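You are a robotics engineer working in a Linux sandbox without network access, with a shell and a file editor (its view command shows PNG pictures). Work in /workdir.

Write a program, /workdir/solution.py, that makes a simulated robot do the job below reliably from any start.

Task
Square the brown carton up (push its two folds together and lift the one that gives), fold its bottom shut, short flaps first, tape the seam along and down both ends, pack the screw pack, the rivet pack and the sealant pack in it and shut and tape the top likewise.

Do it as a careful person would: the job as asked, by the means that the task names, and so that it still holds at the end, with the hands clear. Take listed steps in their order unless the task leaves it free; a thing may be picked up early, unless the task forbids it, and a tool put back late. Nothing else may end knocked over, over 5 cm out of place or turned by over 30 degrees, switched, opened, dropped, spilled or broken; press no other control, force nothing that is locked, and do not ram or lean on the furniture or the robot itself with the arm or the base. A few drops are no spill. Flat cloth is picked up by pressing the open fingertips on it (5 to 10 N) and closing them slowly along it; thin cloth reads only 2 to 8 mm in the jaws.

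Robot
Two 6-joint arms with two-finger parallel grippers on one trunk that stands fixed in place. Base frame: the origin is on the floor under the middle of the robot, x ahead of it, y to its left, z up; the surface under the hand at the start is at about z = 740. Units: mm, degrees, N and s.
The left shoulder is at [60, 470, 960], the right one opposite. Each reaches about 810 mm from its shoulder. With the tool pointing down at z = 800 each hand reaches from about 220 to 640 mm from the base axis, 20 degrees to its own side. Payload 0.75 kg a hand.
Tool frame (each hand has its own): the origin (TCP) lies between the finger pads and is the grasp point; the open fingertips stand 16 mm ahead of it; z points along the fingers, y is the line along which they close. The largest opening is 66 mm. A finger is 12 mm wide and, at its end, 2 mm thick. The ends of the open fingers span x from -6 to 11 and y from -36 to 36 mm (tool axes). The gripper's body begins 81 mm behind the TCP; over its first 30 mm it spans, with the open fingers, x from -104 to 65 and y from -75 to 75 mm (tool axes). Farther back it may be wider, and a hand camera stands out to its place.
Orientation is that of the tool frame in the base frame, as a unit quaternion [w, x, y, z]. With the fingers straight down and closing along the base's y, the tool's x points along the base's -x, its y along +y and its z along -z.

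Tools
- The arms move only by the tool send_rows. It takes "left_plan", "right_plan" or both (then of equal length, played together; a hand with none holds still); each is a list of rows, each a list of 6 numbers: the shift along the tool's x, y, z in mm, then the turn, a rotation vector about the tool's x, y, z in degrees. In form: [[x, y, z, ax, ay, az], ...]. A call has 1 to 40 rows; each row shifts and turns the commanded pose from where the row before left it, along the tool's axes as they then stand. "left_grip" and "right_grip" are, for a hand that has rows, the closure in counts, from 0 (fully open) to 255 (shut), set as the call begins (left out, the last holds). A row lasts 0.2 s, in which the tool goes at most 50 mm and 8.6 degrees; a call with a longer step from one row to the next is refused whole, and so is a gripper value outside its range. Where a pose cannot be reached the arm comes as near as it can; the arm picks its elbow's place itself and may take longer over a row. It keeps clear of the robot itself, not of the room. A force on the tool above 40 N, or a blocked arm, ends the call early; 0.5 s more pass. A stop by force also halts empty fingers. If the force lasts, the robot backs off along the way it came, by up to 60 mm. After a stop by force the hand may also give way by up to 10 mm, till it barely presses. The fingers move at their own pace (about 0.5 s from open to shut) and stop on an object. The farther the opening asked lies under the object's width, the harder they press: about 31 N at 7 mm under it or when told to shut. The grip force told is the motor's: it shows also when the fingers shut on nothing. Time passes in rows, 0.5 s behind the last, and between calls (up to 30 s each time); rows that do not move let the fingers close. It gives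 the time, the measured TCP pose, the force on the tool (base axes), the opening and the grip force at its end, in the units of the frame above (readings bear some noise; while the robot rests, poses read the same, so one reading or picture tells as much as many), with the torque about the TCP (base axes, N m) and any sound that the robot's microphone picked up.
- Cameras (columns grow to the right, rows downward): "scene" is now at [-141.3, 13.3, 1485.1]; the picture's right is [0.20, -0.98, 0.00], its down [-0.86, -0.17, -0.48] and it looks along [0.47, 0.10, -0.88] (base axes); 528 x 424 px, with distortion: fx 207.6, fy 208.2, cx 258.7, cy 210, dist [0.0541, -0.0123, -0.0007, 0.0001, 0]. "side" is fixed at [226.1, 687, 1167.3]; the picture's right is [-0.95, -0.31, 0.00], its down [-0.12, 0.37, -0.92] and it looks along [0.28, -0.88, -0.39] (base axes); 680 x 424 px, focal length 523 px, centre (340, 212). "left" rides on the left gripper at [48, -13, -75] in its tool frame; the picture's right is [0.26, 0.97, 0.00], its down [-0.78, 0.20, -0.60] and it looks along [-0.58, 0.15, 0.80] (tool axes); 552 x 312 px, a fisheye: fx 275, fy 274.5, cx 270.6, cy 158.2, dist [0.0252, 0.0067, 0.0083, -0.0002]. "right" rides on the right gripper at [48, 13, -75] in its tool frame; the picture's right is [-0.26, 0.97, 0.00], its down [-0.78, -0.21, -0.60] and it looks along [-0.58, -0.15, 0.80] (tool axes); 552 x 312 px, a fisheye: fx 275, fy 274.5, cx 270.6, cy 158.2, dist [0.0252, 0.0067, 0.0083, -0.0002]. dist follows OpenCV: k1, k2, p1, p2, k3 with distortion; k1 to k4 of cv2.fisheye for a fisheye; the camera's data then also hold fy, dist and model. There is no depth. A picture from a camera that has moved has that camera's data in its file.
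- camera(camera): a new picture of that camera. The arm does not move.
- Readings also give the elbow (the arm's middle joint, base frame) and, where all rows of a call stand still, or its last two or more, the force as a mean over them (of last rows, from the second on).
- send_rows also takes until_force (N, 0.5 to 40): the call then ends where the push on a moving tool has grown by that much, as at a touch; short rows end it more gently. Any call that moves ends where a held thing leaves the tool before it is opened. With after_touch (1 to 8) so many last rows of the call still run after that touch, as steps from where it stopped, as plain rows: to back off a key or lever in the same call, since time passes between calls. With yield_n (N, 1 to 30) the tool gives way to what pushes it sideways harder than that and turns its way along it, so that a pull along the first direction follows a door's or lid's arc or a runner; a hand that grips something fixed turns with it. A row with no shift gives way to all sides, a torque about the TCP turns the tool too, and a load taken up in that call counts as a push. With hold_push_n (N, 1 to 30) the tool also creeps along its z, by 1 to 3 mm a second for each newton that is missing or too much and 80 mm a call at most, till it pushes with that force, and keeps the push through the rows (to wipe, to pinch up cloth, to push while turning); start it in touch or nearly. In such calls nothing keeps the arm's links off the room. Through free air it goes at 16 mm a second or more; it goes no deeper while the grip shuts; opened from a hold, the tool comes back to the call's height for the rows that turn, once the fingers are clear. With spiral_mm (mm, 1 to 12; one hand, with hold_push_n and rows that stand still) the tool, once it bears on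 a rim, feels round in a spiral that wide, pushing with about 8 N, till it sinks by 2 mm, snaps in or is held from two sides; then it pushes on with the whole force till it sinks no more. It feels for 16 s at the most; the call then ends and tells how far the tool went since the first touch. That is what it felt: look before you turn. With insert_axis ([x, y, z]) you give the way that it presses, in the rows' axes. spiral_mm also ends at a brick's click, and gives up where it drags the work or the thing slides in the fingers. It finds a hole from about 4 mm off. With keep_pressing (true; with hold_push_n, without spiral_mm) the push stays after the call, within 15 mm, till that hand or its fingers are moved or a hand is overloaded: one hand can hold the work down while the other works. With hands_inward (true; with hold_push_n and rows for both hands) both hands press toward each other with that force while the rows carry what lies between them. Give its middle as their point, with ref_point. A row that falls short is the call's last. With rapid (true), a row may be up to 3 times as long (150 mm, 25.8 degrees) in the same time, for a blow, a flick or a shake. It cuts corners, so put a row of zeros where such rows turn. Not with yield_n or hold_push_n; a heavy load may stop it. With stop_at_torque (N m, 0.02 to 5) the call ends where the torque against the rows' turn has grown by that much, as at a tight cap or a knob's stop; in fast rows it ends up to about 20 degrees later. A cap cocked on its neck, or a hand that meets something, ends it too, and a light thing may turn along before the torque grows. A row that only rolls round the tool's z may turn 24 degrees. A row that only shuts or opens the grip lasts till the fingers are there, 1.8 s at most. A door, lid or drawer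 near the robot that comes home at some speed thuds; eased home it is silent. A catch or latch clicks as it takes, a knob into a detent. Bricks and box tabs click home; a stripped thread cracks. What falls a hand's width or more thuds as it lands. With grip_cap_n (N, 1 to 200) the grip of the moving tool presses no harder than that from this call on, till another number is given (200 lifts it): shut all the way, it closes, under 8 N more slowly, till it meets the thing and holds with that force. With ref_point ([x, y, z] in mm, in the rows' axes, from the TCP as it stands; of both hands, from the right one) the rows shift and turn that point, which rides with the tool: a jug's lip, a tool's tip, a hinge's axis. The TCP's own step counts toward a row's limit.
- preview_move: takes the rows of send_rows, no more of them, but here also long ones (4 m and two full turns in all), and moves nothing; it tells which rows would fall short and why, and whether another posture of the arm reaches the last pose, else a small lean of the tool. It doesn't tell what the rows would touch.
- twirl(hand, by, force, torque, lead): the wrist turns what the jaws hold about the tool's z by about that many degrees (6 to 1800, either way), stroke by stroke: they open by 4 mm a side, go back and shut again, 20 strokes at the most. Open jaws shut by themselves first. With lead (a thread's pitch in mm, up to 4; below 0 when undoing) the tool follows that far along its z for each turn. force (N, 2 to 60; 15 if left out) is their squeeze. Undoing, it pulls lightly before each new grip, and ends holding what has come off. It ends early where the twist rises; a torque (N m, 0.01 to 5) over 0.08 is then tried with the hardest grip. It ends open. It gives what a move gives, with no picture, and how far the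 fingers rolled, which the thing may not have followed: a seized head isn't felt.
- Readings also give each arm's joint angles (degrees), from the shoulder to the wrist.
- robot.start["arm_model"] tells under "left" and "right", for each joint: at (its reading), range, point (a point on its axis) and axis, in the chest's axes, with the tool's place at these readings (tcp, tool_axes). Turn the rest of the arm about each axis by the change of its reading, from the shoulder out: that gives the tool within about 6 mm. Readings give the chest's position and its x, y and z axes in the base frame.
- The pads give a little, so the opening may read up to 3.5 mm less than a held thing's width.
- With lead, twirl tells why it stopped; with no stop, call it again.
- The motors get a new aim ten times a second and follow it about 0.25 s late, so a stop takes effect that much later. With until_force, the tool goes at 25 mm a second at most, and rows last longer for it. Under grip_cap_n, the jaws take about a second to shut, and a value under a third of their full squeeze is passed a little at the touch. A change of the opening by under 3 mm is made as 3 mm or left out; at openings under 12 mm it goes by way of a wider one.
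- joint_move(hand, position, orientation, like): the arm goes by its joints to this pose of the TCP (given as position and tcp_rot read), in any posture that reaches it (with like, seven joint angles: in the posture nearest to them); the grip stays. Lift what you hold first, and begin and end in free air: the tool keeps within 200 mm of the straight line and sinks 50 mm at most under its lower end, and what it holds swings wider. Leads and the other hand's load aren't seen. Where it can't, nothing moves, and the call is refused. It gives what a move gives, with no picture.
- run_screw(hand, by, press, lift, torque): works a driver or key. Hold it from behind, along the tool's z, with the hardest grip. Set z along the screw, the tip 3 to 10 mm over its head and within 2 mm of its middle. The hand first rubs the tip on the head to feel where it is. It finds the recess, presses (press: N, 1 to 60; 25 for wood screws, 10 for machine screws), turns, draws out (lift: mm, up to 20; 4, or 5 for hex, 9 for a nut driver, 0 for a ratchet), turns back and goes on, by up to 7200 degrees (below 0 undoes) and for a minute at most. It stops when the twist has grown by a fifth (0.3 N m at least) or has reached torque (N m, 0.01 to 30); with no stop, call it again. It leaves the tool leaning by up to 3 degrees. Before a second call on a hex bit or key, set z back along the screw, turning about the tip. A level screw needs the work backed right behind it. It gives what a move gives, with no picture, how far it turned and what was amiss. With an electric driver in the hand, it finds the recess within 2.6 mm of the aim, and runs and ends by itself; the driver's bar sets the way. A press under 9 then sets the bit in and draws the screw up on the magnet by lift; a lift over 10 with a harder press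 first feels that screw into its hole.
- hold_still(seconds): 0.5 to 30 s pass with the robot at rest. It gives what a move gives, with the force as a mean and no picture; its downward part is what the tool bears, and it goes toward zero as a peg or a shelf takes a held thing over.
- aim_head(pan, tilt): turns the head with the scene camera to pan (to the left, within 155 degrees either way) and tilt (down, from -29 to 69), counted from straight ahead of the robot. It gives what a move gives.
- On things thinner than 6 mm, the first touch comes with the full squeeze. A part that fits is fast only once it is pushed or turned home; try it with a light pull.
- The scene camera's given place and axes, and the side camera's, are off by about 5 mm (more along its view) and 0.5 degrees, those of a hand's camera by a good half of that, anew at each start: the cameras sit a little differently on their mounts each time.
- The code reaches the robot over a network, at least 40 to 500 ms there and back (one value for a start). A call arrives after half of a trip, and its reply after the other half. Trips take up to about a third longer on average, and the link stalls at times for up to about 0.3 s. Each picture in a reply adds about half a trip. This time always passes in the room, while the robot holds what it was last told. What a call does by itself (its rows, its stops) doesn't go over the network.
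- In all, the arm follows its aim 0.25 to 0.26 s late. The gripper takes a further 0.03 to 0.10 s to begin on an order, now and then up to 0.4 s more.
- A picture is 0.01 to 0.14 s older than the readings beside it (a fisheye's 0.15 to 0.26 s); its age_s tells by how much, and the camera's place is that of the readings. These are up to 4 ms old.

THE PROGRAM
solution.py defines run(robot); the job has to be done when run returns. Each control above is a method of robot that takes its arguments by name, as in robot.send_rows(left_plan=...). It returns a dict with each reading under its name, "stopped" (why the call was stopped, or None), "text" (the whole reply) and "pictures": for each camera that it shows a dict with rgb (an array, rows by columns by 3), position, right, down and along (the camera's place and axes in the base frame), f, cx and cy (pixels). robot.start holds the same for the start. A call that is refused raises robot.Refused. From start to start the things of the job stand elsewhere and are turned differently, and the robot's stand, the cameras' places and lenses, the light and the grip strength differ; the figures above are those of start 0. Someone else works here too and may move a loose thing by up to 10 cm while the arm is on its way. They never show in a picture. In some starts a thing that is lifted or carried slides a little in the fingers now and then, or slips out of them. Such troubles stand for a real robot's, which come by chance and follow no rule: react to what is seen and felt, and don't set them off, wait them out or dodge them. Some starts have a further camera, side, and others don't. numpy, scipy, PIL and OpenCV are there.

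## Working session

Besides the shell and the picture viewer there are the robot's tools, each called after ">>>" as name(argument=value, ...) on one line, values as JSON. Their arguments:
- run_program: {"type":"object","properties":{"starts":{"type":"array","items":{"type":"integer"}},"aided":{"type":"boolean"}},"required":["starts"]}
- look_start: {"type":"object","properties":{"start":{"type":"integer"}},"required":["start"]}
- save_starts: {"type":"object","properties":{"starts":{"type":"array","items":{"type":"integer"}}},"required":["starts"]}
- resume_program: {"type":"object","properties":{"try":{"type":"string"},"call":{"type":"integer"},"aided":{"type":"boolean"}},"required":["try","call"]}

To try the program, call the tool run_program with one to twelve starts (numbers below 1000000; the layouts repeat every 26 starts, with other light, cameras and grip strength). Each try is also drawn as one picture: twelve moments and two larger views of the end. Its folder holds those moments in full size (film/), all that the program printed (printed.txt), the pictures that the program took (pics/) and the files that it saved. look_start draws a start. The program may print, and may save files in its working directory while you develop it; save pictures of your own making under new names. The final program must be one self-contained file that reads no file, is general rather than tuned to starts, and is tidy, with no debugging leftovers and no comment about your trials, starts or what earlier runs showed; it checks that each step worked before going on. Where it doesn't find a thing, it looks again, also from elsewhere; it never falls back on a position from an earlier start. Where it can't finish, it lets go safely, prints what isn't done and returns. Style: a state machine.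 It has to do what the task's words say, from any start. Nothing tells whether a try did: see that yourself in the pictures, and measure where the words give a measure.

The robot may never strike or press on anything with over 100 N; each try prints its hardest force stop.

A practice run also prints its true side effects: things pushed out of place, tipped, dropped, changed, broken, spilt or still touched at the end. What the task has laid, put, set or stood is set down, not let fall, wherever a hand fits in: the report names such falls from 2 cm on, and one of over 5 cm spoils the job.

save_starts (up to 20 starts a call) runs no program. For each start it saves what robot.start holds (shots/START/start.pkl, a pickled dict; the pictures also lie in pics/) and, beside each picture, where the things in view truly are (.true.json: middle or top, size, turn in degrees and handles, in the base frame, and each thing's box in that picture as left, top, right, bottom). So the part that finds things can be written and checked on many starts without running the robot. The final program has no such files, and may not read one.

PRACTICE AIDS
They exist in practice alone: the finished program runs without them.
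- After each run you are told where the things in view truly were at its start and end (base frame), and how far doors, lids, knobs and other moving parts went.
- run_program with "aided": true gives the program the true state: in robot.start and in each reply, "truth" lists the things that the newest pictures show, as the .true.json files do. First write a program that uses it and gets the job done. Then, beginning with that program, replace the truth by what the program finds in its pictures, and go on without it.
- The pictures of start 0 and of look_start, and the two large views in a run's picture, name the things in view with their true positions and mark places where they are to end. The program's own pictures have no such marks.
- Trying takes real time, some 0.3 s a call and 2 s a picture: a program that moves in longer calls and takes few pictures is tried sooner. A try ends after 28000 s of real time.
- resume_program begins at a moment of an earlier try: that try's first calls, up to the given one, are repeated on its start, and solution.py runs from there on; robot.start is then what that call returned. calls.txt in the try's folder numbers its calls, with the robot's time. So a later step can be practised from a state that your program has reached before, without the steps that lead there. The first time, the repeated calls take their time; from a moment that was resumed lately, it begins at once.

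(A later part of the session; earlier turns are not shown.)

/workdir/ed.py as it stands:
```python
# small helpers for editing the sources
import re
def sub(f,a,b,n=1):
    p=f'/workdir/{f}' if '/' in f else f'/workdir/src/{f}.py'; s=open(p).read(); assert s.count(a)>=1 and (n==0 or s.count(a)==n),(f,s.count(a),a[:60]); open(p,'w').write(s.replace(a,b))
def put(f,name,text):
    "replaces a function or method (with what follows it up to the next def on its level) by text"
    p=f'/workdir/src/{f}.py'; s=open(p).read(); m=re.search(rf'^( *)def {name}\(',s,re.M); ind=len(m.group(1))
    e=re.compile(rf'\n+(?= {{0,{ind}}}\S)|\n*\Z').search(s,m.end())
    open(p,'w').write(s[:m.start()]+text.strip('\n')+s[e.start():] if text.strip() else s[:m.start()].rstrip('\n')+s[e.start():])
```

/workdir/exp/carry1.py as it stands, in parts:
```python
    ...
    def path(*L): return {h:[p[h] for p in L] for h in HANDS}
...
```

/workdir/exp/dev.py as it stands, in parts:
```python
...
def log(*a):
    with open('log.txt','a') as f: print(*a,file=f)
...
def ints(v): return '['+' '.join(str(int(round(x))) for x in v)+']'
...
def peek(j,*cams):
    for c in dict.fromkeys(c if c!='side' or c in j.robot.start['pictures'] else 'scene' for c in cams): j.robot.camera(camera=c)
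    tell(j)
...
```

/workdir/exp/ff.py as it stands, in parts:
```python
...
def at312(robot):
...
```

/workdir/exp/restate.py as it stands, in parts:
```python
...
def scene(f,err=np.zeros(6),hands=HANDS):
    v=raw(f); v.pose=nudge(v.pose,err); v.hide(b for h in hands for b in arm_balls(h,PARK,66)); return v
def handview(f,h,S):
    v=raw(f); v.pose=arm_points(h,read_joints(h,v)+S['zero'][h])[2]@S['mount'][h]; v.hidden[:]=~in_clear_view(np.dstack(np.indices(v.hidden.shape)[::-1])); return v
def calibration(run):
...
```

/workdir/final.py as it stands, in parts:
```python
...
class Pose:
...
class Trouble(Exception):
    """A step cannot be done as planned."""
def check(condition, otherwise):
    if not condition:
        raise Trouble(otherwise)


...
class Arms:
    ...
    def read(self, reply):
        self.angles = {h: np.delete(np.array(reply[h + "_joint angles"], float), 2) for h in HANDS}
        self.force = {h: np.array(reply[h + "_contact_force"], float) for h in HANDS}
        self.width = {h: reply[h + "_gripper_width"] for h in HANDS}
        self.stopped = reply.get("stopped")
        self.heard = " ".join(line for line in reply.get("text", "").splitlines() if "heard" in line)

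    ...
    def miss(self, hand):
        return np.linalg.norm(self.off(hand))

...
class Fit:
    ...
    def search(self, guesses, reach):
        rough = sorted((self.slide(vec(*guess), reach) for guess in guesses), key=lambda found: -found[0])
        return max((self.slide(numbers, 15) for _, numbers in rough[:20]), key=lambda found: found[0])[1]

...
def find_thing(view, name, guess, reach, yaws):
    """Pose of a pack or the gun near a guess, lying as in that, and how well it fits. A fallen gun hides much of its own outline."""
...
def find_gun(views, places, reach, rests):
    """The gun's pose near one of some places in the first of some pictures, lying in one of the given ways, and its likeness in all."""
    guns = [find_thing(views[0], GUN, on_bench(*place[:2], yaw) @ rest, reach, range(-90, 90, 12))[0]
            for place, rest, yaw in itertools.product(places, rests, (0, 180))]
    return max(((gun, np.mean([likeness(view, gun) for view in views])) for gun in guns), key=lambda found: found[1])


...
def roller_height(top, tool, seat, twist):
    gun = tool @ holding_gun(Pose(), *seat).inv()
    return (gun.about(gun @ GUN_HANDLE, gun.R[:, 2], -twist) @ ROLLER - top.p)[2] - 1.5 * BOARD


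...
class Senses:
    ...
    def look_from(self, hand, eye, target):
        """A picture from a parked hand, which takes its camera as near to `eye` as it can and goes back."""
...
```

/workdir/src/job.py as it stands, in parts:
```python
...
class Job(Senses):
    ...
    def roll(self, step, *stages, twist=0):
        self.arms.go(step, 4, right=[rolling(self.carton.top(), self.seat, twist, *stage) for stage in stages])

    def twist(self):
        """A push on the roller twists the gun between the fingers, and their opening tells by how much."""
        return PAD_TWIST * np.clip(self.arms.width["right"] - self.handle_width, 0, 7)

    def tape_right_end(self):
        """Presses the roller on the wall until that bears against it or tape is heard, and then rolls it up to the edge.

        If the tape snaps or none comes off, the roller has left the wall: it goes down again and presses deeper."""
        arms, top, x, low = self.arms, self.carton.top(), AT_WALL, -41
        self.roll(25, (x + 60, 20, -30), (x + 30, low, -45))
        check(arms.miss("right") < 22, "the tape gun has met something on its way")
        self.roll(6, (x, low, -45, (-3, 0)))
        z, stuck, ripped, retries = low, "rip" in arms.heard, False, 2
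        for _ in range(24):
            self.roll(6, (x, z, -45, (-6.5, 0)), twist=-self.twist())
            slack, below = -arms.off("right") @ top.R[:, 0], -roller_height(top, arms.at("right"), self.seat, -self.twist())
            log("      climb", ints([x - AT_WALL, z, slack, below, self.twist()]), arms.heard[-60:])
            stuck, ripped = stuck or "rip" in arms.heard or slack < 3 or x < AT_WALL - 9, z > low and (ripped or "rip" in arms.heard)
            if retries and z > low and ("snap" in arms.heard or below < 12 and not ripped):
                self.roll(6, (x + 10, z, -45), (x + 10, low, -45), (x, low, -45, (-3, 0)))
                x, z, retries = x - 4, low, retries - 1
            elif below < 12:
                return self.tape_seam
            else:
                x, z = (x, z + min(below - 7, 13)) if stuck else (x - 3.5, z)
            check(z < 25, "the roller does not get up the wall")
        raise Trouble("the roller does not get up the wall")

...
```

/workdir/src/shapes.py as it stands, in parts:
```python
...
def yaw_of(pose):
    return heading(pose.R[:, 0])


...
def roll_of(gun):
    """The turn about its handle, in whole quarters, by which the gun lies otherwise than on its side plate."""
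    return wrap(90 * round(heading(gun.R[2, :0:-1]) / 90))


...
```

>>> resume_program(try="136_start319", call=167, aided=true)

```text
start 319: the program ran to its end; ended at 375 s after 17 calls; force stops 0; side effects: parcel back bottom is still touched; parcel front bottom is still touched; parcel screws is still touched; parcel rivets is still touched; parcel sealant is still touched; picture: runs/140_start319/film.png
truly, at the start (base frame, mm): screw pack middle [332.0, -5.0, 760.0], turned -50.0 degrees; brown carton inside top [393.0, -226.0, 828.0], turned -87.0 degrees; rivet pack middle [457.0, 118.0, 758.0], turned -74.0 degrees; sealant pack middle [535.0, 8.0, 757.0], turned -88.0 degrees; brown carton back wall middle [446.0, -393.0, 752.0], turned to 178.0 degrees (shut 90.0, open 0.0); brown carton back bottom flap middle [352.0, -398.0, 752.0], turned to 0.0 degrees (shut 90.0, open 0.0); brown carton front bottom flap middle [344.0, -228.0, 742.0], turned to 0.0 degrees (shut 90.0, open 0.0); brown carton left wall middle [436.0, -189.0, 749.0], turned to 2.0 degrees (shut 90.0, open 0.0); brown carton left bottom flap middle [346.0, -193.0, 749.0], turned to 0.0 degrees (shut 90.0, open 0.0); brown carton right wall middle [448.0, -429.0, 745.0], turned to 2.0 degrees (shut 90.0, open 0.0); brown carton right bottom flap middle [358.0, -433.0, 745.0], turned to -0.0 degrees (shut 90.0, open 0.0); brown carton back top flap middle [540.0, -389.0, 752.0], turned to 0.0 degrees (shut 90.0, open 0.0); brown carton front top flap middle [531.0, -219.0, 742.0], turned to 0.0 degrees (shut 90.0, open 0.0); brown carton left top flap middle [526.0, -184.0, 749.0], turned to 0.0 degrees (shut 90.0, open 0.0); brown carton right top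 flap middle [538.0, -424.0, 745.0], turned to -0.0 degrees (shut 90.0, open 0.0); red tape gun middle [505.0, -610.0, 769.0], turned -8.0 degrees
truly, at the end (base frame, mm): brown carton middle [314.0, -200.0, 876.0], turned -79.0 degrees; screw pack middle [79.0, -87.0, 853.0], turned -91.0 degrees; brown carton inside top [399.0, -183.0, 921.0], turned -79.0 degrees; rivet pack middle [80.0, 3.0, 851.0], turned -91.0 degrees; sealant pack middle [78.0, 93.0, 850.0], turned -92.0 degrees; brown carton left bottom flap middle [385.0, -105.0, 923.0], turned to 90.0 degrees (shut 90.0, open 0.0); brown carton left wall middle [376.0, -63.0, 876.0], turned to 90.5 degrees (shut 90.0, open 0.0); brown carton front bottom flap middle [356.0, -191.0, 927.0], turned to 90.3 degrees (shut 90.0, open 0.0); brown carton back bottom flap middle [442.0, -173.0, 927.0], turned to 90.3 degrees (shut 90.0, open 0.0); brown carton back wall middle [484.0, -165.0, 876.0], turned to 89.5 degrees (shut 90.0, open 0.0); brown carton left top flap middle [376.0, -63.0, 787.0], turned to -0.3 degrees (shut 90.0, open 0.0); brown carton right bottom flap middle [413.0, -260.0, 923.0], turned to 90.0 degrees (shut 90.0, open 0.0); brown carton front top flap middle [314.0, -200.0, 783.0], turned to 0.3 degrees (shut 90.0, open 0.0); brown carton right wall middle [422.0, -302.0, 876.0], turned to 90.5 degrees (shut 90.0, open 0.0); brown carton right top flap middle [422.0, -302.0, 787.0], turned to 0.4 degrees (shut 90.0, open 0.0); carton leaflet middle [778.0, -111.0, 873.0], turned -95.0 degrees
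truly, parts that move: brown carton back wall turns from 90 (shut) to 0 (open) degrees: 178 at the start, 89.4 to 178 on the way, 89.5 at the end; brown carton back bottom flap turns from 90 (shut) to 0 (open) degrees: 0 at the start, 0 to 90.3 on the way, 90.3 at the end; brown carton front bottom flap turns from 90 (shut) to 0 (open) degrees: 0 at the start, 0 to 90.3 on the way, 90.3 at the end; brown carton left wall turns from 90 (shut) to 0 (open) degrees: 2 at the start, 2 to 90.6 on the way, 90.5 at the end; brown carton left bottom flap turns from 90 (shut) to 0 (open) degrees: 0 at the start, 0 to 90.6 on the way, 90 at the end; brown carton right wall turns from 90 (shut) to 0 (open) degrees: 2 at the start, 2 to 90.6 on the way, 90.5 at the end; brown carton right bottom flap turns from 90 (shut) to 0 (open) degrees: -0 at the start, -0 to 90 on the way, 90 at the end; brown carton back top flap turns from 90 (shut) to 0 (open) degrees: 0 at the start, -2.2 to 0.8 on the way, 0.8 at the end
```

```bash
cd /workdir && grep -a -v 'truth@' runs/140_start319/log.txt | cut -c1-170 | head -30; ls runs/139_start312/*.png | tail -5; cat exp/tapings.py | head -20
```

```text
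-- now for real
#168 t345 R[509 -227 947] e[-3 3 5] a1 F[-8 -1 -1] w3
#169 t346 R[512 -227 949] e[0 3 7] a1 F[-2 -2 1] w16
#170 t348 R[501 -306 994] e[-1 5 0] a2 F[1 0 -3] w16
>> left flap w [5 16] off [4 7 3] [-5 0 0] tips [-72 -76 9] [146 49 64] F [-3 -1 4] [1 0 -3]
#172 t351 R[498 -162 1003] e[-5 3 -1] a2 F[-3 -1 -2] w16
#173 t359 L[300 -115 939] e[-2 -2 -3] a2 F[2 -2 6] w5 R[463 -244 943] e[-5 2 -1] a2 F[1 1 14] w0
>> pushed w [5 0] off [1 -2 -3] [-3 -4 -1] tips [-76 -87 4] [77 29 9] F [3 1 6] [-1 1 14]
#175 t361 L[303 -114 941] e[-2 -2 -5] a2 F[-3 5 -1] w4
#176 t362 L[304 -116 944] e[-1 -4 -2] a1 F[-3 4 -1] w16
#177 t364 L[313 -34 1000] e[-3 -4 3] a1 F[4 -6 -1] w16
>> left flap w [16 0] off [3 -4 3] [-2 -3 -1] tips [-148 -53 66] [78 30 9] F [7 2 -1] [0 2 14]
#179 t367 L[322 -110 1012] e[0 -3 4] a1 F[-2 9 -2] w66
#180 t371 L[378 -88 946] e[-1 -1 -2] a2 F[-1 1 19] w66
>> pushed w [66 0] off [1 -1 -2] [-1 -3 -1] tips [-79 -1 8] [79 30 9] F [-1 0 19] [-1 1 13]
#182 t375 R[377 -471 1175] e[3 -1 1] a1 F[4 0 2] w0
      carton [402 -179] y-79 c90 moved [8 -7 -7] fit 0.96 err [-2 7 0 0]
      tips [-87 -5 8] [65 46 9]
>> kept w [66 0] off [1 0 -2] [1 2 1] tips [-88 -4 8] [281 -81 236] F [-5 -2 16] [0 4 2]
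runs/139_start312/p245_right.png
runs/139_start312/p248_scene.png
runs/139_start312/p251_scene.png
runs/139_start312/p252_scene.png
runs/139_start312/p255_left.png
# for each taping of clean runs: the lengths of the calls at the right end, and the picture of that end afterwards
import sys; sys.path.insert(0,'/workdir/exp')
from restate import *
def tapings(run):
    P=pictures(run); L=[l.split() for l in open(f'/workdir/runs/{run}/calls.txt')]; T={int(l[0]):float(l[1]) for l in L}; K={int(l[0]):l[-1] for l in L}; out=[]
    for k,(c,h,f) in enumerate(P):
        if h=='right' and P[k-1][1]=='right' and c-P[k-1][0]==5 and c+6 in K and all(K[c+i]=='send_rows' for i in range(1,7)):
            d=[]
            for i in range(c+1,c+18):
                d.append(T[i]-T[i-1])
                if d[-1]>7: break
            nxt=next((j for j in range(k+1,len(P)) if P[j][1]=='left'),None)
            out.append((c,f,d,P[nxt+1][2] if nxt and P[nxt+1][1]=='right' else None))
    return out
if __name__=='__main__':
    for d in sorted(sum([glob.glob(f'/workdir/runs/{r}_start*') for r in sys.argv[1:]],[])):
        run=os.path.basename(d); Z_=tapings(run)
        print(run[-3:],' | '.join(f"{c} "+' '.join(f'{x:.1f}' for x in d[2:-1])+f" r{os.path.basename(g)[:3] if g else '-'}" for c,f,d,g in Z_))
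```

```bash
cd /workdir && cat >> exp/ff.py <<'EOF'
def lane(j,base,dx,dy,policy,lean=-45):
    arms=j.arms; j.carton=base.but(place=base.place@Pose((dx,dy,0))); top=j.carton.top(); x,z=AT_WALL,-41; j.robot.quiet=True
    log('lane',dx,dy,policy,lean)
    j.roll(25,(x+60,20,-30),(x+30,z,lean)); j.roll(6,(x,z,lean,(-3,0))); stuck='rip' in arms.heard
    for _ in range(13):
        used=j.twist(); j.roll(6,(x,z,lean,(-6.5,0)),twist=-used)
        slack,below=-arms.off('right')@top.R[:,0],-roller_height(top,arms.at('right'),j.seat,-j.twist())
        log('  climb x z slack below twist F',ints([x-AT_WALL,z,slack,below,j.twist(),arms.force['right']@top.R[:,0]]),'left',ints(top.R.T@arms.off('left')),arms.heard)
        if below<12: break
        stuck=stuck or 'rip' in arms.heard or slack<3 or x<AT_WALL-9
        if policy=='old': x,z=(x,z+min(below-7,13)) if stuck else (x-3.5,z)
        else:
            x,z=(max(x-np.clip(slack-6,0,3.5),AT_WALL-12),z+min(below-7,13)*(stuck and (slack<9 or z>-41 or x<AT_WALL-9)))
    j.roll(8,(x+30,z,lean)); j.roll(25,(x+60,20,-30)); log('  width after',arms.width['right']-j.handle_width); j.carton=base
def lookwall(j):
    peek(j,'scene'); top=j.carton.top(); j.arms.go(42,right=PARK); j.look_from('right',top@(240,0,100),top@(105,0,-15))
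EOF
cat > solution.py <<'EOF'
import sys; sys.path.insert(0,'/workdir/exp')
from ff import *
def run(robot):
    j,arms,top=at312(robot); base=j.carton
    lane(j,base,3,-27,'old'); lane(j,base,3,27,'new'); lookwall(j)
EOF
```

```text
(no output)
```

>>> resume_program(try="136_start312", call=211, aided=true)

```text
start 312: the program ran to its end; ended at 471 s after 28 calls; force stops 0; side effects: parcel back bottom is still touched; parcel front bottom is still touched; parcel screws is still touched; parcel rivets is still touched; parcel sealant is still touched; picture: runs/141_start312/film.png
truly, at the start (base frame, mm): brown carton middle [480.0, -120.0, 742.0], turned -119.0 degrees; screw pack middle [335.0, 146.0, 760.0], turned -3.0 degrees; brown carton inside top [441.0, -99.0, 828.0], turned -119.0 degrees; rivet pack middle [428.0, 231.0, 758.0], turned -87.0 degrees; sealant pack middle [552.0, 128.0, 757.0], turned -63.0 degrees; brown carton back bottom flap middle [316.0, -225.0, 752.0], turned to 0.0 degrees (shut 90.0, open 0.0); brown carton front bottom flap middle [398.0, -75.0, 742.0], turned to 0.0 degrees (shut 90.0, open 0.0); brown carton back wall middle [399.0, -269.0, 752.0], turned to 178.0 degrees (shut 90.0, open 0.0); brown carton left bottom flap middle [418.0, -46.0, 749.0], turned to 0.0 degrees (shut 90.0, open 0.0); brown carton left wall middle [497.0, -89.0, 749.0], turned to 2.0 degrees (shut 90.0, open 0.0); brown carton back top flap middle [481.0, -314.0, 752.0], turned to 0.0 degrees (shut 90.0, open 0.0); brown carton front top flap middle [562.0, -165.0, 742.0], turned to 0.0 degrees (shut 90.0, open 0.0); brown carton left top flap middle [576.0, -132.0, 749.0], turned to 0.0 degrees (shut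 90.0, open 0.0)
truly, at the end (base frame, mm): brown carton middle [325.0, -187.0, 876.0], turned -76.0 degrees; screw pack middle [82.0, -89.0, 853.0], turned -90.0 degrees; brown carton inside top [410.0, -167.0, 921.0], turned -76.0 degrees; rivet pack middle [89.0, 1.0, 851.0], turned -90.0 degrees; sealant pack middle [82.0, 91.0, 850.0], turned -90.0 degrees; brown carton left bottom flap middle [392.0, -90.0, 923.0], turned to 90.0 degrees (shut 90.0, open 0.0); brown carton left wall middle [381.0, -48.0, 876.0], turned to 90.2 degrees (shut 90.0, open 0.0); brown carton front bottom flap middle [367.0, -177.0, 927.0], turned to 90.3 degrees (shut 90.0, open 0.0); brown carton back bottom flap middle [452.0, -156.0, 927.0], turned to 90.3 degrees (shut 90.0, open 0.0); brown carton back wall middle [494.0, -145.0, 876.0], turned to 89.8 degrees (shut 90.0, open 0.0); brown carton left top flap middle [381.0, -48.0, 787.0], turned to -0.1 degrees (shut 90.0, open 0.0); brown carton right bottom flap middle [428.0, -243.0, 923.0], turned to 90.0 degrees (shut 90.0, open 0.0); brown carton front top flap middle [325.0, -187.0, 783.0], turned to -0.4 degrees (shut 90.0, open 0.0); brown carton back top flap middle [493.0, -146.0, 783.0], turned to 1.6 degrees (shut 90.0, open 0.0); brown carton right wall middle [439.0, -285.0, 876.0], turned to 90.2 degrees (shut 90.0, open 0.0); brown carton right top flap middle [438.0, -284.0, 787.0], turned to 0.3 degrees (shut 90.0, open 0.0)
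truly, parts that move: brown carton back bottom flap turns from 90 (shut) to 0 (open) degrees: 0 at the start, 0 to 90.3 on the way, 90.3 at the end; brown carton front bottom flap turns from 90 (shut) to 0 (open) degrees: 0 at the start, 0 to 90.3 on the way, 90.3 at the end; brown carton back wall turns from 90 (shut) to 0 (open) degrees: 178 at the start, 89.7 to 178 on the way, 89.8 at the end; brown carton left bottom flap turns from 90 (shut) to 0 (open) degrees: 0 at the start, 0 to 90 on the way, 90 at the end; brown carton left wall turns from 90 (shut) to 0 (open) degrees: 2 at the start, 2 to 90.3 on the way, 90.2 at the end; brown carton back top flap turns from 90 (shut) to 0 (open) degrees: 0 at the start, 0 to 1.6 on the way, 1.6 at the end; brown carton front top flap turns from 90 (shut) to 0 (open) degrees: 0 at the start, -0.4 to 0 on the way, -0.4 at the end; brown carton left top flap turns from 90 (shut) to 0 (open) degrees: 0 at the start, -0.1 to 0 on the way, -0.1 at the end
```

```bash
cd /workdir && cut -c1-150 runs/141_start312/log.txt | grep -a -v '^#' | head -50; cp $(ls runs/141_start312/p*_right.png | tail -1) v/a.png
```

```text
-- now for real
      seat [-2.4 -1.5 -1.9  0.8  1. ] 0.9181346
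lane 3 -27 old -45
  climb x z slack below twist F [0 -41 8 41 1 6] left [-4 -2 -2] 
  climb x z slack below twist F [-4 -41 8 43 4 6] left [-4 -2 -2] 
  climb x z slack below twist F [-7 -41 7 47 8 7] left [-4 -2 -2] 
  climb x z slack below twist F [-10 -41 5 49 12 8] left [-4 -2 -2] 
  climb x z slack below twist F [-10 -28 5 45 19 6] left [-4 -2 -2] 
  climb x z slack below twist F [-10 -15 4 30 24 6] left [-4 -2 -2] 
  climb x z slack below twist F [-10 -2 0 3 24 8] left [-4 -2 -2] 
  width after 0.1999999999999993
lane 3 27 new -45
  climb x z slack below twist F [0 -41 9 52 6 6] left [-4 -2 -2] 
  climb x z slack below twist F [-3 -41 8 55 12 5] left [-4 -2 -2] 
  climb x z slack below twist F [-6 -41 5 59 20 8] left [-4 -2 -2] 
  climb x z slack below twist F [-6 -41 3 53 24 8] left [-4 -2 -2] 
  climb x z slack below twist F [-6 -28 1 34 24 8] left [-4 -2 -1] 
  climb x z slack below twist F [-6 -15 1 21 24 7] left [-4 -2 -1] 
  climb x z slack below twist F [-6 -2 0 4 24 8] left [-4 -2 -1] 
  width after 0.5999999999999979
   truth@234: Kbf=90 [carton 326 -187 876 y-76 t90] fbf=90 lbf=90 lw=90 [gun 509 -450 1024 y102 t90] rbf=90
```

View /workdir/v/a.png

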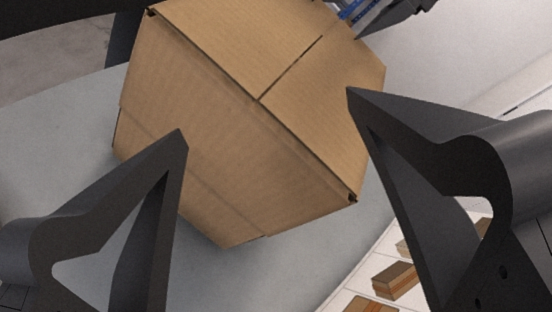

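```bash
cd /workdir && cat > solution.py <<'EOF'
import sys; sys.path.insert(0,'/workdir/exp')
from ff import *
def run(robot):
    j,arms,top=at312(robot); base=j.carton
    lane(j,base,1,0,'old'); lookwall(j)
EOF
```

```text
(no output)
```

>>> resume_program(try="136_start312", call=211)

```text
start 312: the program ran to its end; ended at 453 s after 14 calls; force stops 0; side effects: parcel back bottom is still touched; parcel front bottom is still touched; parcel screws is still touched; parcel rivets is still touched; parcel sealant is still touched; picture: runs/142_start312/film.png
truly, at the start (base frame, mm): brown carton middle [480.0, -120.0, 742.0], turned -119.0 degrees; screw pack middle [335.0, 146.0, 760.0], turned -3.0 degrees; brown carton inside top [441.0, -99.0, 828.0], turned -119.0 degrees; rivet pack middle [428.0, 231.0, 758.0], turned -87.0 degrees; sealant pack middle [552.0, 128.0, 757.0], turned -63.0 degrees; brown carton back bottom flap middle [316.0, -225.0, 752.0], turned to 0.0 degrees (shut 90.0, open 0.0); brown carton front bottom flap middle [398.0, -75.0, 742.0], turned to 0.0 degrees (shut 90.0, open 0.0); brown carton back wall middle [399.0, -269.0, 752.0], turned to 178.0 degrees (shut 90.0, open 0.0); brown carton left bottom flap middle [418.0, -46.0, 749.0], turned to 0.0 degrees (shut 90.0, open 0.0); brown carton left wall middle [497.0, -89.0, 749.0], turned to 2.0 degrees (shut 90.0, open 0.0); brown carton back top flap middle [481.0, -314.0, 752.0], turned to 0.0 degrees (shut 90.0, open 0.0); brown carton front top flap middle [562.0, -165.0, 742.0], turned to 0.0 degrees (shut 90.0, open 0.0); brown carton left top flap middle [576.0, -132.0, 749.0], turned to 0.0 degrees (shut 90.0, open 0.0)
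truly, at the end (base frame, mm): brown carton middle [325.0, -187.0, 876.0], turned -76.0 degrees; screw pack middle [82.0, -89.0, 853.0], turned -90.0 degrees; brown carton inside top [410.0, -167.0, 921.0], turned -76.0 degrees; rivet pack middle [89.0, 1.0, 851.0], turned -90.0 degrees; sealant pack middle [82.0, 91.0, 850.0], turned -90.0 degrees; brown carton left bottom flap middle [392.0, -90.0, 923.0], turned to 90.0 degrees (shut 90.0, open 0.0); brown carton left wall middle [381.0, -48.0, 876.0], turned to 90.2 degrees (shut 90.0, open 0.0); brown carton front bottom flap middle [367.0, -177.0, 927.0], turned to 90.3 degrees (shut 90.0, open 0.0); brown carton back bottom flap middle [452.0, -156.0, 927.0], turned to 90.3 degrees (shut 90.0, open 0.0); brown carton back wall middle [494.0, -145.0, 876.0], turned to 89.8 degrees (shut 90.0, open 0.0); brown carton left top flap middle [381.0, -48.0, 787.0], turned to -0.1 degrees (shut 90.0, open 0.0); brown carton right bottom flap middle [428.0, -243.0, 923.0], turned to 90.0 degrees (shut 90.0, open 0.0); brown carton front top flap middle [325.0, -187.0, 783.0], turned to -0.3 degrees (shut 90.0, open 0.0); brown carton back top flap middle [493.0, -146.0, 783.0], turned to 1.6 degrees (shut 90.0, open 0.0); brown carton right wall middle [438.0, -285.0, 876.0], turned to 90.2 degrees (shut 90.0, open 0.0); brown carton right top flap middle [438.0, -285.0, 787.0], turned to 0.3 degrees (shut 90.0, open 0.0)
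truly, parts that move: brown carton back bottom flap turns from 90 (shut) to 0 (open) degrees: 0 at the start, 0 to 90.3 on the way, 90.3 at the end; brown carton front bottom flap turns from 90 (shut) to 0 (open) degrees: 0 at the start, 0 to 90.3 on the way, 90.3 at the end; brown carton back wall turns from 90 (shut) to 0 (open) degrees: 178 at the start, 89.7 to 178 on the way, 89.8 at the end; brown carton left bottom flap turns from 90 (shut) to 0 (open) degrees: 0 at the start, 0 to 90 on the way, 90 at the end; brown carton left wall turns from 90 (shut) to 0 (open) degrees: 2 at the start, 2 to 90.3 on the way, 90.2 at the end; brown carton back top flap turns from 90 (shut) to 0 (open) degrees: 0 at the start, 0 to 1.6 on the way, 1.6 at the end; brown carton front top flap turns from 90 (shut) to 0 (open) degrees: 0 at the start, -0.4 to 0 on the way, -0.3 at the end; brown carton left top flap turns from 90 (shut) to 0 (open) degrees: 0 at the start, -0.1 to 0 on the way, -0.1 at the end
```

```bash
cd /workdir && sed -i "s/'old'/'new'/" solution.py
```

```text
(no output)
```

>>> resume_program(try="136_start312", call=211)

```text
start 312: the program ran to its end; ended at 456 s after 16 calls; force stops 0; side effects: parcel back bottom is still touched; parcel front bottom is still touched; parcel screws is still touched; parcel rivets is still touched; parcel sealant is still touched; picture: runs/143_start312/film.png
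truly, at the start (base frame, mm): brown carton middle [480.0, -120.0, 742.0], turned -119.0 degrees; screw pack middle [335.0, 146.0, 760.0], turned -3.0 degrees; brown carton inside top [441.0, -99.0, 828.0], turned -119.0 degrees; rivet pack middle [428.0, 231.0, 758.0], turned -87.0 degrees; sealant pack middle [552.0, 128.0, 757.0], turned -63.0 degrees; brown carton back bottom flap middle [316.0, -225.0, 752.0], turned to 0.0 degrees (shut 90.0, open 0.0); brown carton front bottom flap middle [398.0, -75.0, 742.0], turned to 0.0 degrees (shut 90.0, open 0.0); brown carton back wall middle [399.0, -269.0, 752.0], turned to 178.0 degrees (shut 90.0, open 0.0); brown carton left bottom flap middle [418.0, -46.0, 749.0], turned to 0.0 degrees (shut 90.0, open 0.0); brown carton left wall middle [497.0, -89.0, 749.0], turned to 2.0 degrees (shut 90.0, open 0.0); brown carton back top flap middle [481.0, -314.0, 752.0], turned to 0.0 degrees (shut 90.0, open 0.0); brown carton front top flap middle [562.0, -165.0, 742.0], turned to 0.0 degrees (shut 90.0, open 0.0); brown carton left top flap middle [576.0, -132.0, 749.0], turned to 0.0 degrees (shut 90.0, open 0.0)
truly, at the end (base frame, mm): brown carton middle [326.0, -187.0, 876.0], turned -76.0 degrees; screw pack middle [82.0, -89.0, 853.0], turned -90.0 degrees; brown carton inside top [410.0, -167.0, 921.0], turned -76.0 degrees; rivet pack middle [89.0, 1.0, 851.0], turned -90.0 degrees; sealant pack middle [82.0, 91.0, 850.0], turned -90.0 degrees; brown carton left bottom flap middle [392.0, -90.0, 923.0], turned to 90.0 degrees (shut 90.0, open 0.0); brown carton left wall middle [381.0, -48.0, 876.0], turned to 90.2 degrees (shut 90.0, open 0.0); brown carton front bottom flap middle [368.0, -177.0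, 927.0], turned to 90.3 degrees (shut 90.0, open 0.0); brown carton back bottom flap middle [452.0, -156.0, 927.0], turned to 90.3 degrees (shut 90.0, open 0.0); brown carton back wall middle [494.0, -145.0, 876.0], turned to 89.8 degrees (shut 90.0, open 0.0); brown carton left top flap middle [381.0, -48.0, 787.0], turned to -0.1 degrees (shut 90.0, open 0.0); brown carton right bottom flap middle [428.0, -243.0, 923.0], turned to 90.0 degrees (shut 90.0, open 0.0); brown carton front top flap middle [325.0, -187.0, 783.0], turned to -0.5 degrees (shut 90.0, open 0.0); brown carton back top flap middle [493.0, -146.0, 783.0], turned to 1.7 degrees (shut 90.0, open 0.0); brown carton right wall middle [439.0, -285.0, 876.0], turned to 90.2 degrees (shut 90.0, open 0.0); brown carton right top flap middle [438.0, -285.0, 787.0], turned to 0.3 degrees (shut 90.0, open 0.0)
truly, parts that move: brown carton back bottom flap turns from 90 (shut) to 0 (open) degrees: 0 at the start, 0 to 90.3 on the way, 90.3 at the end; brown carton front bottom flap turns from 90 (shut) to 0 (open) degrees: 0 at the start, 0 to 90.3 on the way, 90.3 at the end; brown carton back wall turns from 90 (shut) to 0 (open) degrees: 178 at the start, 89.7 to 178 on the way, 89.8 at the end; brown carton left bottom flap turns from 90 (shut) to 0 (open) degrees: 0 at the start, 0 to 90 on the way, 90 at the end; brown carton left wall turns from 90 (shut) to 0 (open) degrees: 2 at the start, 2 to 90.3 on the way, 90.2 at the end; brown carton back top flap turns from 90 (shut) to 0 (open) degrees: 0 at the start, 0 to 1.7 on the way, 1.7 at the end; brown carton front top flap turns from 90 (shut) to 0 (open) degrees: 0 at the start, -0.5 to 0 on the way, -0.5 at the end; brown carton left top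 flap turns from 90 (shut) to 0 (open) degrees: 0 at the start, -0.1 to 0 on the way, -0.1 at the end
```

```bash
cd /workdir && for r in 142 143; do cut -c1-150 runs/${r}_start312/log.txt | grep -a 'climb\|lane\|width'; done; python3 -c "
import cv2,glob,numpy as np
cv2.imwrite('v/a.png',np.hstack([cv2.imread(sorted(glob.glob(f'runs/{r}_start312/p*_right.png'))[-1]) for r in (142,143)]))"
```

```text
lane 1 0 old -45
  climb x z slack below twist F [0 -41 9 45 2 5] left [-4 -2 -2] heard: rip
  climb x z slack below twist F [0 -28 11 36 5 4] left [-4 -2 -2] 
  climb x z slack below twist F [0 -15 12 25 9 3] left [-4 -2 -2] 
  climb x z slack below twist F [0 -2 11 10 13 3] left [-4 -2 -2] heard: rip
  width after 0.1999999999999993
lane 1 0 new -45
  climb x z slack below twist F [0 -41 9 45 2 6] left [-4 -2 -2] heard: rip
  climb x z slack below twist F [-3 -41 8 46 5 6] left [-4 -2 -2] 
  climb x z slack below twist F [-5 -28 9 39 10 6] left [-4 -2 -2] 
  climb x z slack below twist F [-8 -15 7 31 16 6] left [-4 -2 -2] heard: rip
  climb x z slack below twist F [-8 -2 5 24 24 6] left [-4 -2 -2] 
  climb x z slack below twist F [-8 11 1 -12 24 8] left [-4 -2 -2] heard: rip
  width after 0.1999999999999993
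```

View /workdir/v/a.png

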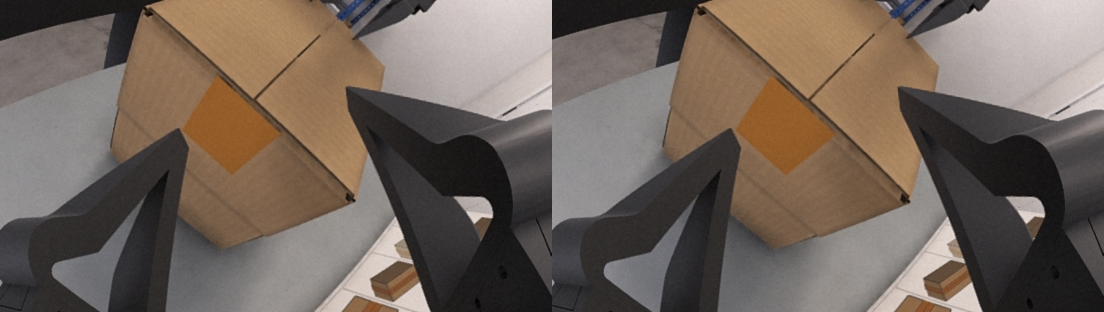

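```bash
cd /workdir && python3 - <<'EOF'
import glob,re
for f in sorted(glob.glob('runs/1[0-3]*/log.txt'))+sorted(glob.glob('runs/09*/log.txt')):
    t=open(f,errors='ignore').read()
    for s in re.findall(r'-- tape_right_end\n(.*?)(?:\n--|\n==|\Z)',t,re.S):
        o=[]
        for l in s.split('\n')[1:]:
            m=re.search(r'R\[(.*?)\] e\[(\S+) (\S+) (\S+)\] a\d+ F\[(\S+) (\S+) (\S+)\] w(\d+)(?: g(\d+))?(.*)',l)
            if m: o.append(f"{-(0.3*float(m[2])-0.95*float(m[3])):.0f}/{0.3*float(m[5])-0.95*float(m[6]):.0f}/w{m[8]}{'r' if 'rip' in m[10] else ''}"); g=m[9]
        if o: print(f[5:17],'g',g,' '.join(o))
EOF
```

```text
105_start224 g 33 -0/5/w22r 1/7/w22 3/6/w22 3/6/w22r 5/4/w22r
105_start224 g 33 -1/5/w22 0/9/w22r 3/6/w22r 4/6/w22 4/5/w22r
105_start226 g 22 -0/6/w22 2/6/w22r 6/6/w23 6/4/w24 5/4/w24r
105_start226 g 22 1/5/w22 4/5/w22r 8/6/w23 8/5/w24 8/5/w24r
105_start227 g 33 1/5/w22 2/7/w22r 4/5/w22r 5/4/w22 5/4/w22r
105_start227 g 33 1/5/w22 2/6/w22r 3/6/w22r 4/7/w22 4/6/w22r
105_start229 g 27 2/3/w22 2/7/w22r 5/6/w22r 6/4/w23 6/5/w23r
105_start229 g 27 1/5/w22 2/6/w22r 5/7/w22r 5/6/w22 5/5/w23r
105_start230 g 33 -0/4/w22 1/7/w22 3/4/w22r 3/5/w22 4/4/w22
105_start230 g 33 -1/4/w22 2/6/w22r 3/6/w22r 5/6/w22 4/5/w22r
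105_start231 g 33 -0/5/w22r -0/7/w22 2/5/w22r 2/5/w22 3/5/w22r
105_start231 g 33 -0/4/w22 1/5/w22r 2/5/w22r 2/6/w22 2/7/w22r
105_start232 g 26 0/6/w22 0/7/w22r 5/5/w23 5/5/w23r 4/5/w24
105_start232 g 26 -1/6/w22 2/8/w22r 6/6/w23r 7/5/w24r 6/6/w25
105_start240 g 21 4/3/w22 6/6/w22 9/5/w23 12/3/w24 12/4/w25 11/3/w26r
105_start240 g 20 4/4/w22 6/6/w23 9/2/w24 10/4/w26r 9/3/w28r 5/6/w30r
105_start240 g 21 3/2/w22 7/4/w22 9/4/w23 9/5/w24 9/5/w24
105_start240 g 21 3/3/w22 5/5/w22 8/4/w22 9/5/w23 8/4/w24
105_start240 g 20 4/2/w22 7/5/w22 10/4/w23 10/4/w24 9/4/w24
105_start242 g 19 1/5/w22 5/6/w22r 9/4/w24 9/3/w25r 8/4/w26 6/5/w27r
105_start242 g 20 1/3/w22 6/5/w22r 7/4/w23 6/5/w24 6/5/w24r
105_start31/ g 20 -2/5/w22 2/7/w22r 5/5/w23 5/4/w24r 6/4/w25 5/5/w26r
105_start31/ g 21 -2/6/w22 3/7/w22r 6/5/w23 6/3/w24r 3/7/w25
109_start228 g 33 -0/5/w22 1/8/w22r 4/5/w22r 5/5/w22 7/4/w22r
090_start26/ g 33 1/5/w22 2/9/w22r 7/7/w22 7/4/w22r 5/6/w22r
090_start26/ g 33 2/3/w22 2/7/w22r 3/6/w22r 3/5/w22 4/4/w22r
090_start27/ g 33 1/5/w22 1/7/w22r 4/5/w22r 4/5/w22 4/5/w22r
090_start28/ g 22 0/6/w22 3/6/w22r 8/5/w23 9/4/w24r 7/5/w25r
090_start28/ g 22 1/5/w22 7/7/w23r 10/5/w24 9/6/w25r 9/6/w26 7/7/w26r
090_start28/ g 22 -0/7/w22r 8/7/w23r 11/6/w24r 10/5/w26r 7/8/w27 5/8/w29r
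090_start28/ g 22 0/7/w22r 8/5/w23r 10/5/w24r 8/5/w26r 8/6/w27 6/7/w29r
090_start32/ g 30 1/5/w22 3/7/w22r 6/6/w22 8/3/w23r 7/5/w24r
090_start32/ g 30 -0/5/w22 2/7/w22r 4/6/w22r 6/5/w22 5/6/w23r
090_start36/ g 29 1/6/w22 2/6/w22r 3/6/w22r 6/3/w22 5/6/w22
090_start36/ g 29 1/4/w22 2/7/w22r 6/4/w22r 5/7/w23r 6/7/w23r
090_start37/ g 33 1/6/w22 2/7/w22r 5/6/w22 6/4/w22r 4/5/w22r
090_start37/ g 33 2/5/w22 4/7/w22r 5/7/w22 5/5/w22r 5/6/w22r
090_start37/ g 33 2/5/w22 3/9/w22r 6/7/w22 7/5/w22r 7/6/w23 8/6/w23r
095_start27/ g 33 4/5/w22 4/7/w22 7/6/w22 6/4/w22 7/4/w22
095_start49/ g 34 -1/5/w22 -0/7/w22r 2/4/w22r 2/4/w22 2/4/w22r
095_start51/ g 29 1/4/w22r 3/7/w22 5/5/w22 7/3/w22r 7/4/w23r
095_start51/ g 29 -0/3/w22 2/5/w22 4/5/w22 4/5/w22 4/4/w22
096_start220 g 33 -2/4/w22r -1/8/w22 3/4/w22 6/4/w22r 4/4/w22r
096_start223 g 33 -1/6/w22 1/7/w22r 4/6/w22 4/5/w22r 4/6/w23r
096_start223 g 32 -1/4/w22 1/6/w22r 3/7/w22r 4/8/w22 4/7/w22r
096_start27/ g 33 2/5/w22 2/8/w22r 4/5/w22r 5/5/w22 4/5/w22r
096_start27/ g 33 -49/20/w22 -47/24/w23 -44/21/w23
096_start30/ g 33 1/4/w22 2/6/w22r 4/6/w22r 5/4/w22 5/6/w22r
096_start30/ g 33 1/5/w22 2/8/w22r 3/6/w22r 4/6/w22 3/5/w22r
096_start34/ g 33 -1/6/w22 -0/8/w22r 2/7/w22 3/5/w22r 4/5/w23r 4/6/w23
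096_start34/ g 33 -2/5/w22 -1/7/w22r 2/6/w22r 2/5/w22r 2/8/w22
096_start37/ g 34 2/5/w22 4/7/w22r 5/4/w22 6/5/w22r 6/5/w22r
096_start37/ g 33 2/4/w22 3/7/w22r 5/5/w22r 5/7/w22r 4/5/w22r
096_start48/ g 33 2/4/w22 2/7/w22r 5/4/w22 6/4/w22r 5/4/w22
096_start48/ g 33 2/4/w22 3/7/w22 4/5/w22r 6/4/w22r 6/4/w22
096_start48/ g 33 2/5/w22 2/8/w22r 5/4/w22 4/5/w22r 5/5/w22
096_start48/ g 33 1/4/w22 2/7/w22r 4/6/w22 3/7/w22r 4/6/w22
097_start220 g 33 -0/7/w22r 1/9/w22 6/5/w22 4/6/w23r 4/5/w23r
097_start220 g 33 -3/4/w22r -1/7/w22 2/6/w22 3/7/w22r 3/7/w22r
097_start221 g 33 1/4/w22 2/6/w22 3/4/w22r 3/4/w22 4/5/w22r
097_start221 g 33 0/5/w22 2/7/w22r 4/7/w22r 6/5/w22 6/6/w22r
097_start26/ g 32 1/6/w22 1/7/w22r 4/6/w22 6/5/w22r 5/5/w22r
097_start26/ g 34 2/4/w22 2/6/w22r 4/6/w22r 4/6/w22 4/8/w22r
097_start29/ g 23 -2/5/w22 -1/7/w22r 3/3/w22 3/5/w23r 5/5/w24
097_start29/ g 23 -2/6/w22 1/6/w22r 4/6/w23 4/5/w24r 3/5/w24r
097_start31/ g 22 -1/7/w22 4/5/w22r 7/6/w23 6/4/w24r 7/5/w25 4/5/w26r
097_start31/ g 21 -1/6/w22 4/6/w22r 8/5/w24 6/6/w25r 5/6/w25
097_start31/ g 21 -1/7/w22r 5/5/w22 9/6/w24 10/4/w25 7/6/w26r 5/6/w28r
097_start33/ g 31 -0/6/w22 -0/8/w22r 4/5/w22r 5/5/w22 5/5/w23r
097_start33/ g 31 -2/5/w22r -1/7/w22 4/6/w22 5/4/w23r 4/7/w23r
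097_start35/ g 32 -1/6/w22 -0/7/w22r 2/6/w22r 3/4/w22 3/6/w23r
097_start35/ g 33 -1/5/w22 1/7/w22r 5/6/w22 6/6/w23r 5/7/w24r 4/6/w24
097_start40/ g 31 -1/6/w22r 2/6/w22 4/6/w22r 6/6/w23 5/4/w23r
097_start40/ g 31 -1/6/w22 -0/8/w22r 5/5/w22r 5/6/w22 5/7/w23r
097_start42/ g 28 -1/5/w22 0/9/w22r 5/4/w22 6/5/w23r 6/4/w24r
097_start42/ g 28 -4/7/w22r 3/7/w23r 7/7/w24r 6/6/w26r 3/7/w28r -2/9/w30r
097_start43/ g 22 -2/4/w22 -0/8/w22r 4/4/w23 7/3/w23r 4/5/w24r
097_start43/ g 22 -1/3/w22 2/7/w22r 4/7/w23r 6/7/w23 5/6/w24r
097_start44/ g 34 -0/5/w22 2/6/w22r 2/7/w22 3/5/w22 3/5/w22r
097_start44/ g 33 1/5/w22 1/7/w22r 4/6/w22r 3/6/w22 3/6/w22r
```

```bash
cd /workdir && cat > /tmp/e2.py <<'EOF'
import sys; sys.path.insert(0,'/workdir')
from ed import *
put('job','tape_right_end','''
    def tape_right_end(self):
        """Presses the roller on the wall until that bears against it or tape is heard, and then rolls it up to the edge.

        Where the gun gives way in the fingers the hand goes deeper, so that the roller keeps pressing."""
        arms, top, x, z = self.arms, self.carton.top(), AT_WALL, -41
        self.roll(25, (x + 60, 20, -30), (x + 30, z, -45))
        check(arms.miss("right") < 22, "the tape gun has met something on its way")
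        self.roll(6, (x, z, -45, (-3, 0)))
        stuck = "rip" in arms.heard
        for _ in range(13):
            self.roll(6, (x, z, -45, (-6.5, 0)), twist=-self.twist())
            slack, below = -arms.off("right") @ top.R[:, 0], -roller_height(top, arms.at("right"), self.seat, -self.twist())
            log("      climb", ints([x - AT_WALL, z, slack, below, self.twist()]))
            if below < 12:
                return self.tape_seam
            stuck = stuck or "rip" in arms.heard or slack < 3 or x < AT_WALL - 9
            deeper, higher = (np.clip(slack - 6.5, 0, 3), min(below - 7, 13)) if stuck else (3.5, 0)
            x, z = max(x - deeper, AT_WALL - 11), z + higher
        raise Trouble("the roller does not get up the wall")
''')
EOF
python3 /tmp/e2.py; cat > /tmp/g315.py <<'EOF'
import sys,time; sys.path.insert(0,'/workdir/exp')
from restate import *
run='136_start315'; S=calibration(run); pic=lambda n: glob.glob(f'/workdir/runs/{run}/pics/{n:03d}_*.png')[0]
show=lambda g,l: print(ints([*g.p,yaw_of(g),roll_of(g),np.degrees(np.arcsin(g.R[2,0]))]),round(float(l),2))
v=scene(pic(245),S['scene_error']); t=time.time()
gun,like=find_gun([v],GUN_PLACES,200,GUN_RESTS[1:]); show(gun,like); print(time.time()-t)
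handle=gun@(-75,-18,0); h=handview(pic(248),'right',S)
for r in GUN_RESTS: show(*find_gun([h,v],[handle],150,[r]))
for r in GUN_RESTS[3:5]:
    last=find_gun([h,v],[handle],150,[r])[0]; print('rest')
    for n in (254,257):
        w=handview(pic(n),'right',S); fits=[find_thing(w,GUN,last,reach,range(-12,13,6)) for reach in (0,40)]
        pose,share=max(fits,key=lambda fit: fit[1]-np.linalg.norm(fit[0].p-last.p)/120); show(pose,share)
        if n==254: last=pose
EOF
python3 /tmp/g315.py
```

```text
errors [0.2 0.2 0.3 0.2 0.2 0.2 0.2 0.2 0.2 0.2 0.2 0.2]
[260 -603 787 179 90 7] 0.32
8.61772346496582
[266 -604 769 175 0 0] 0.2
[282 -598 787 3 90 7] 0.5
[99 -586 767 -180 -180 4] 0.26
[284 -602 789 1 -90 21] 0.61
[281 -599 779 3 -90 35] 0.61
[297 -589 827 12 -90 -49] 0.28
rest
[285 -602 789 4 -90 21] 0.63
[324 -600 789 2 -90 21] 0.42
rest
[281 -598 779 3 -90 35] 0.82
[282 -598 779 3 -90 35] 0.84
```

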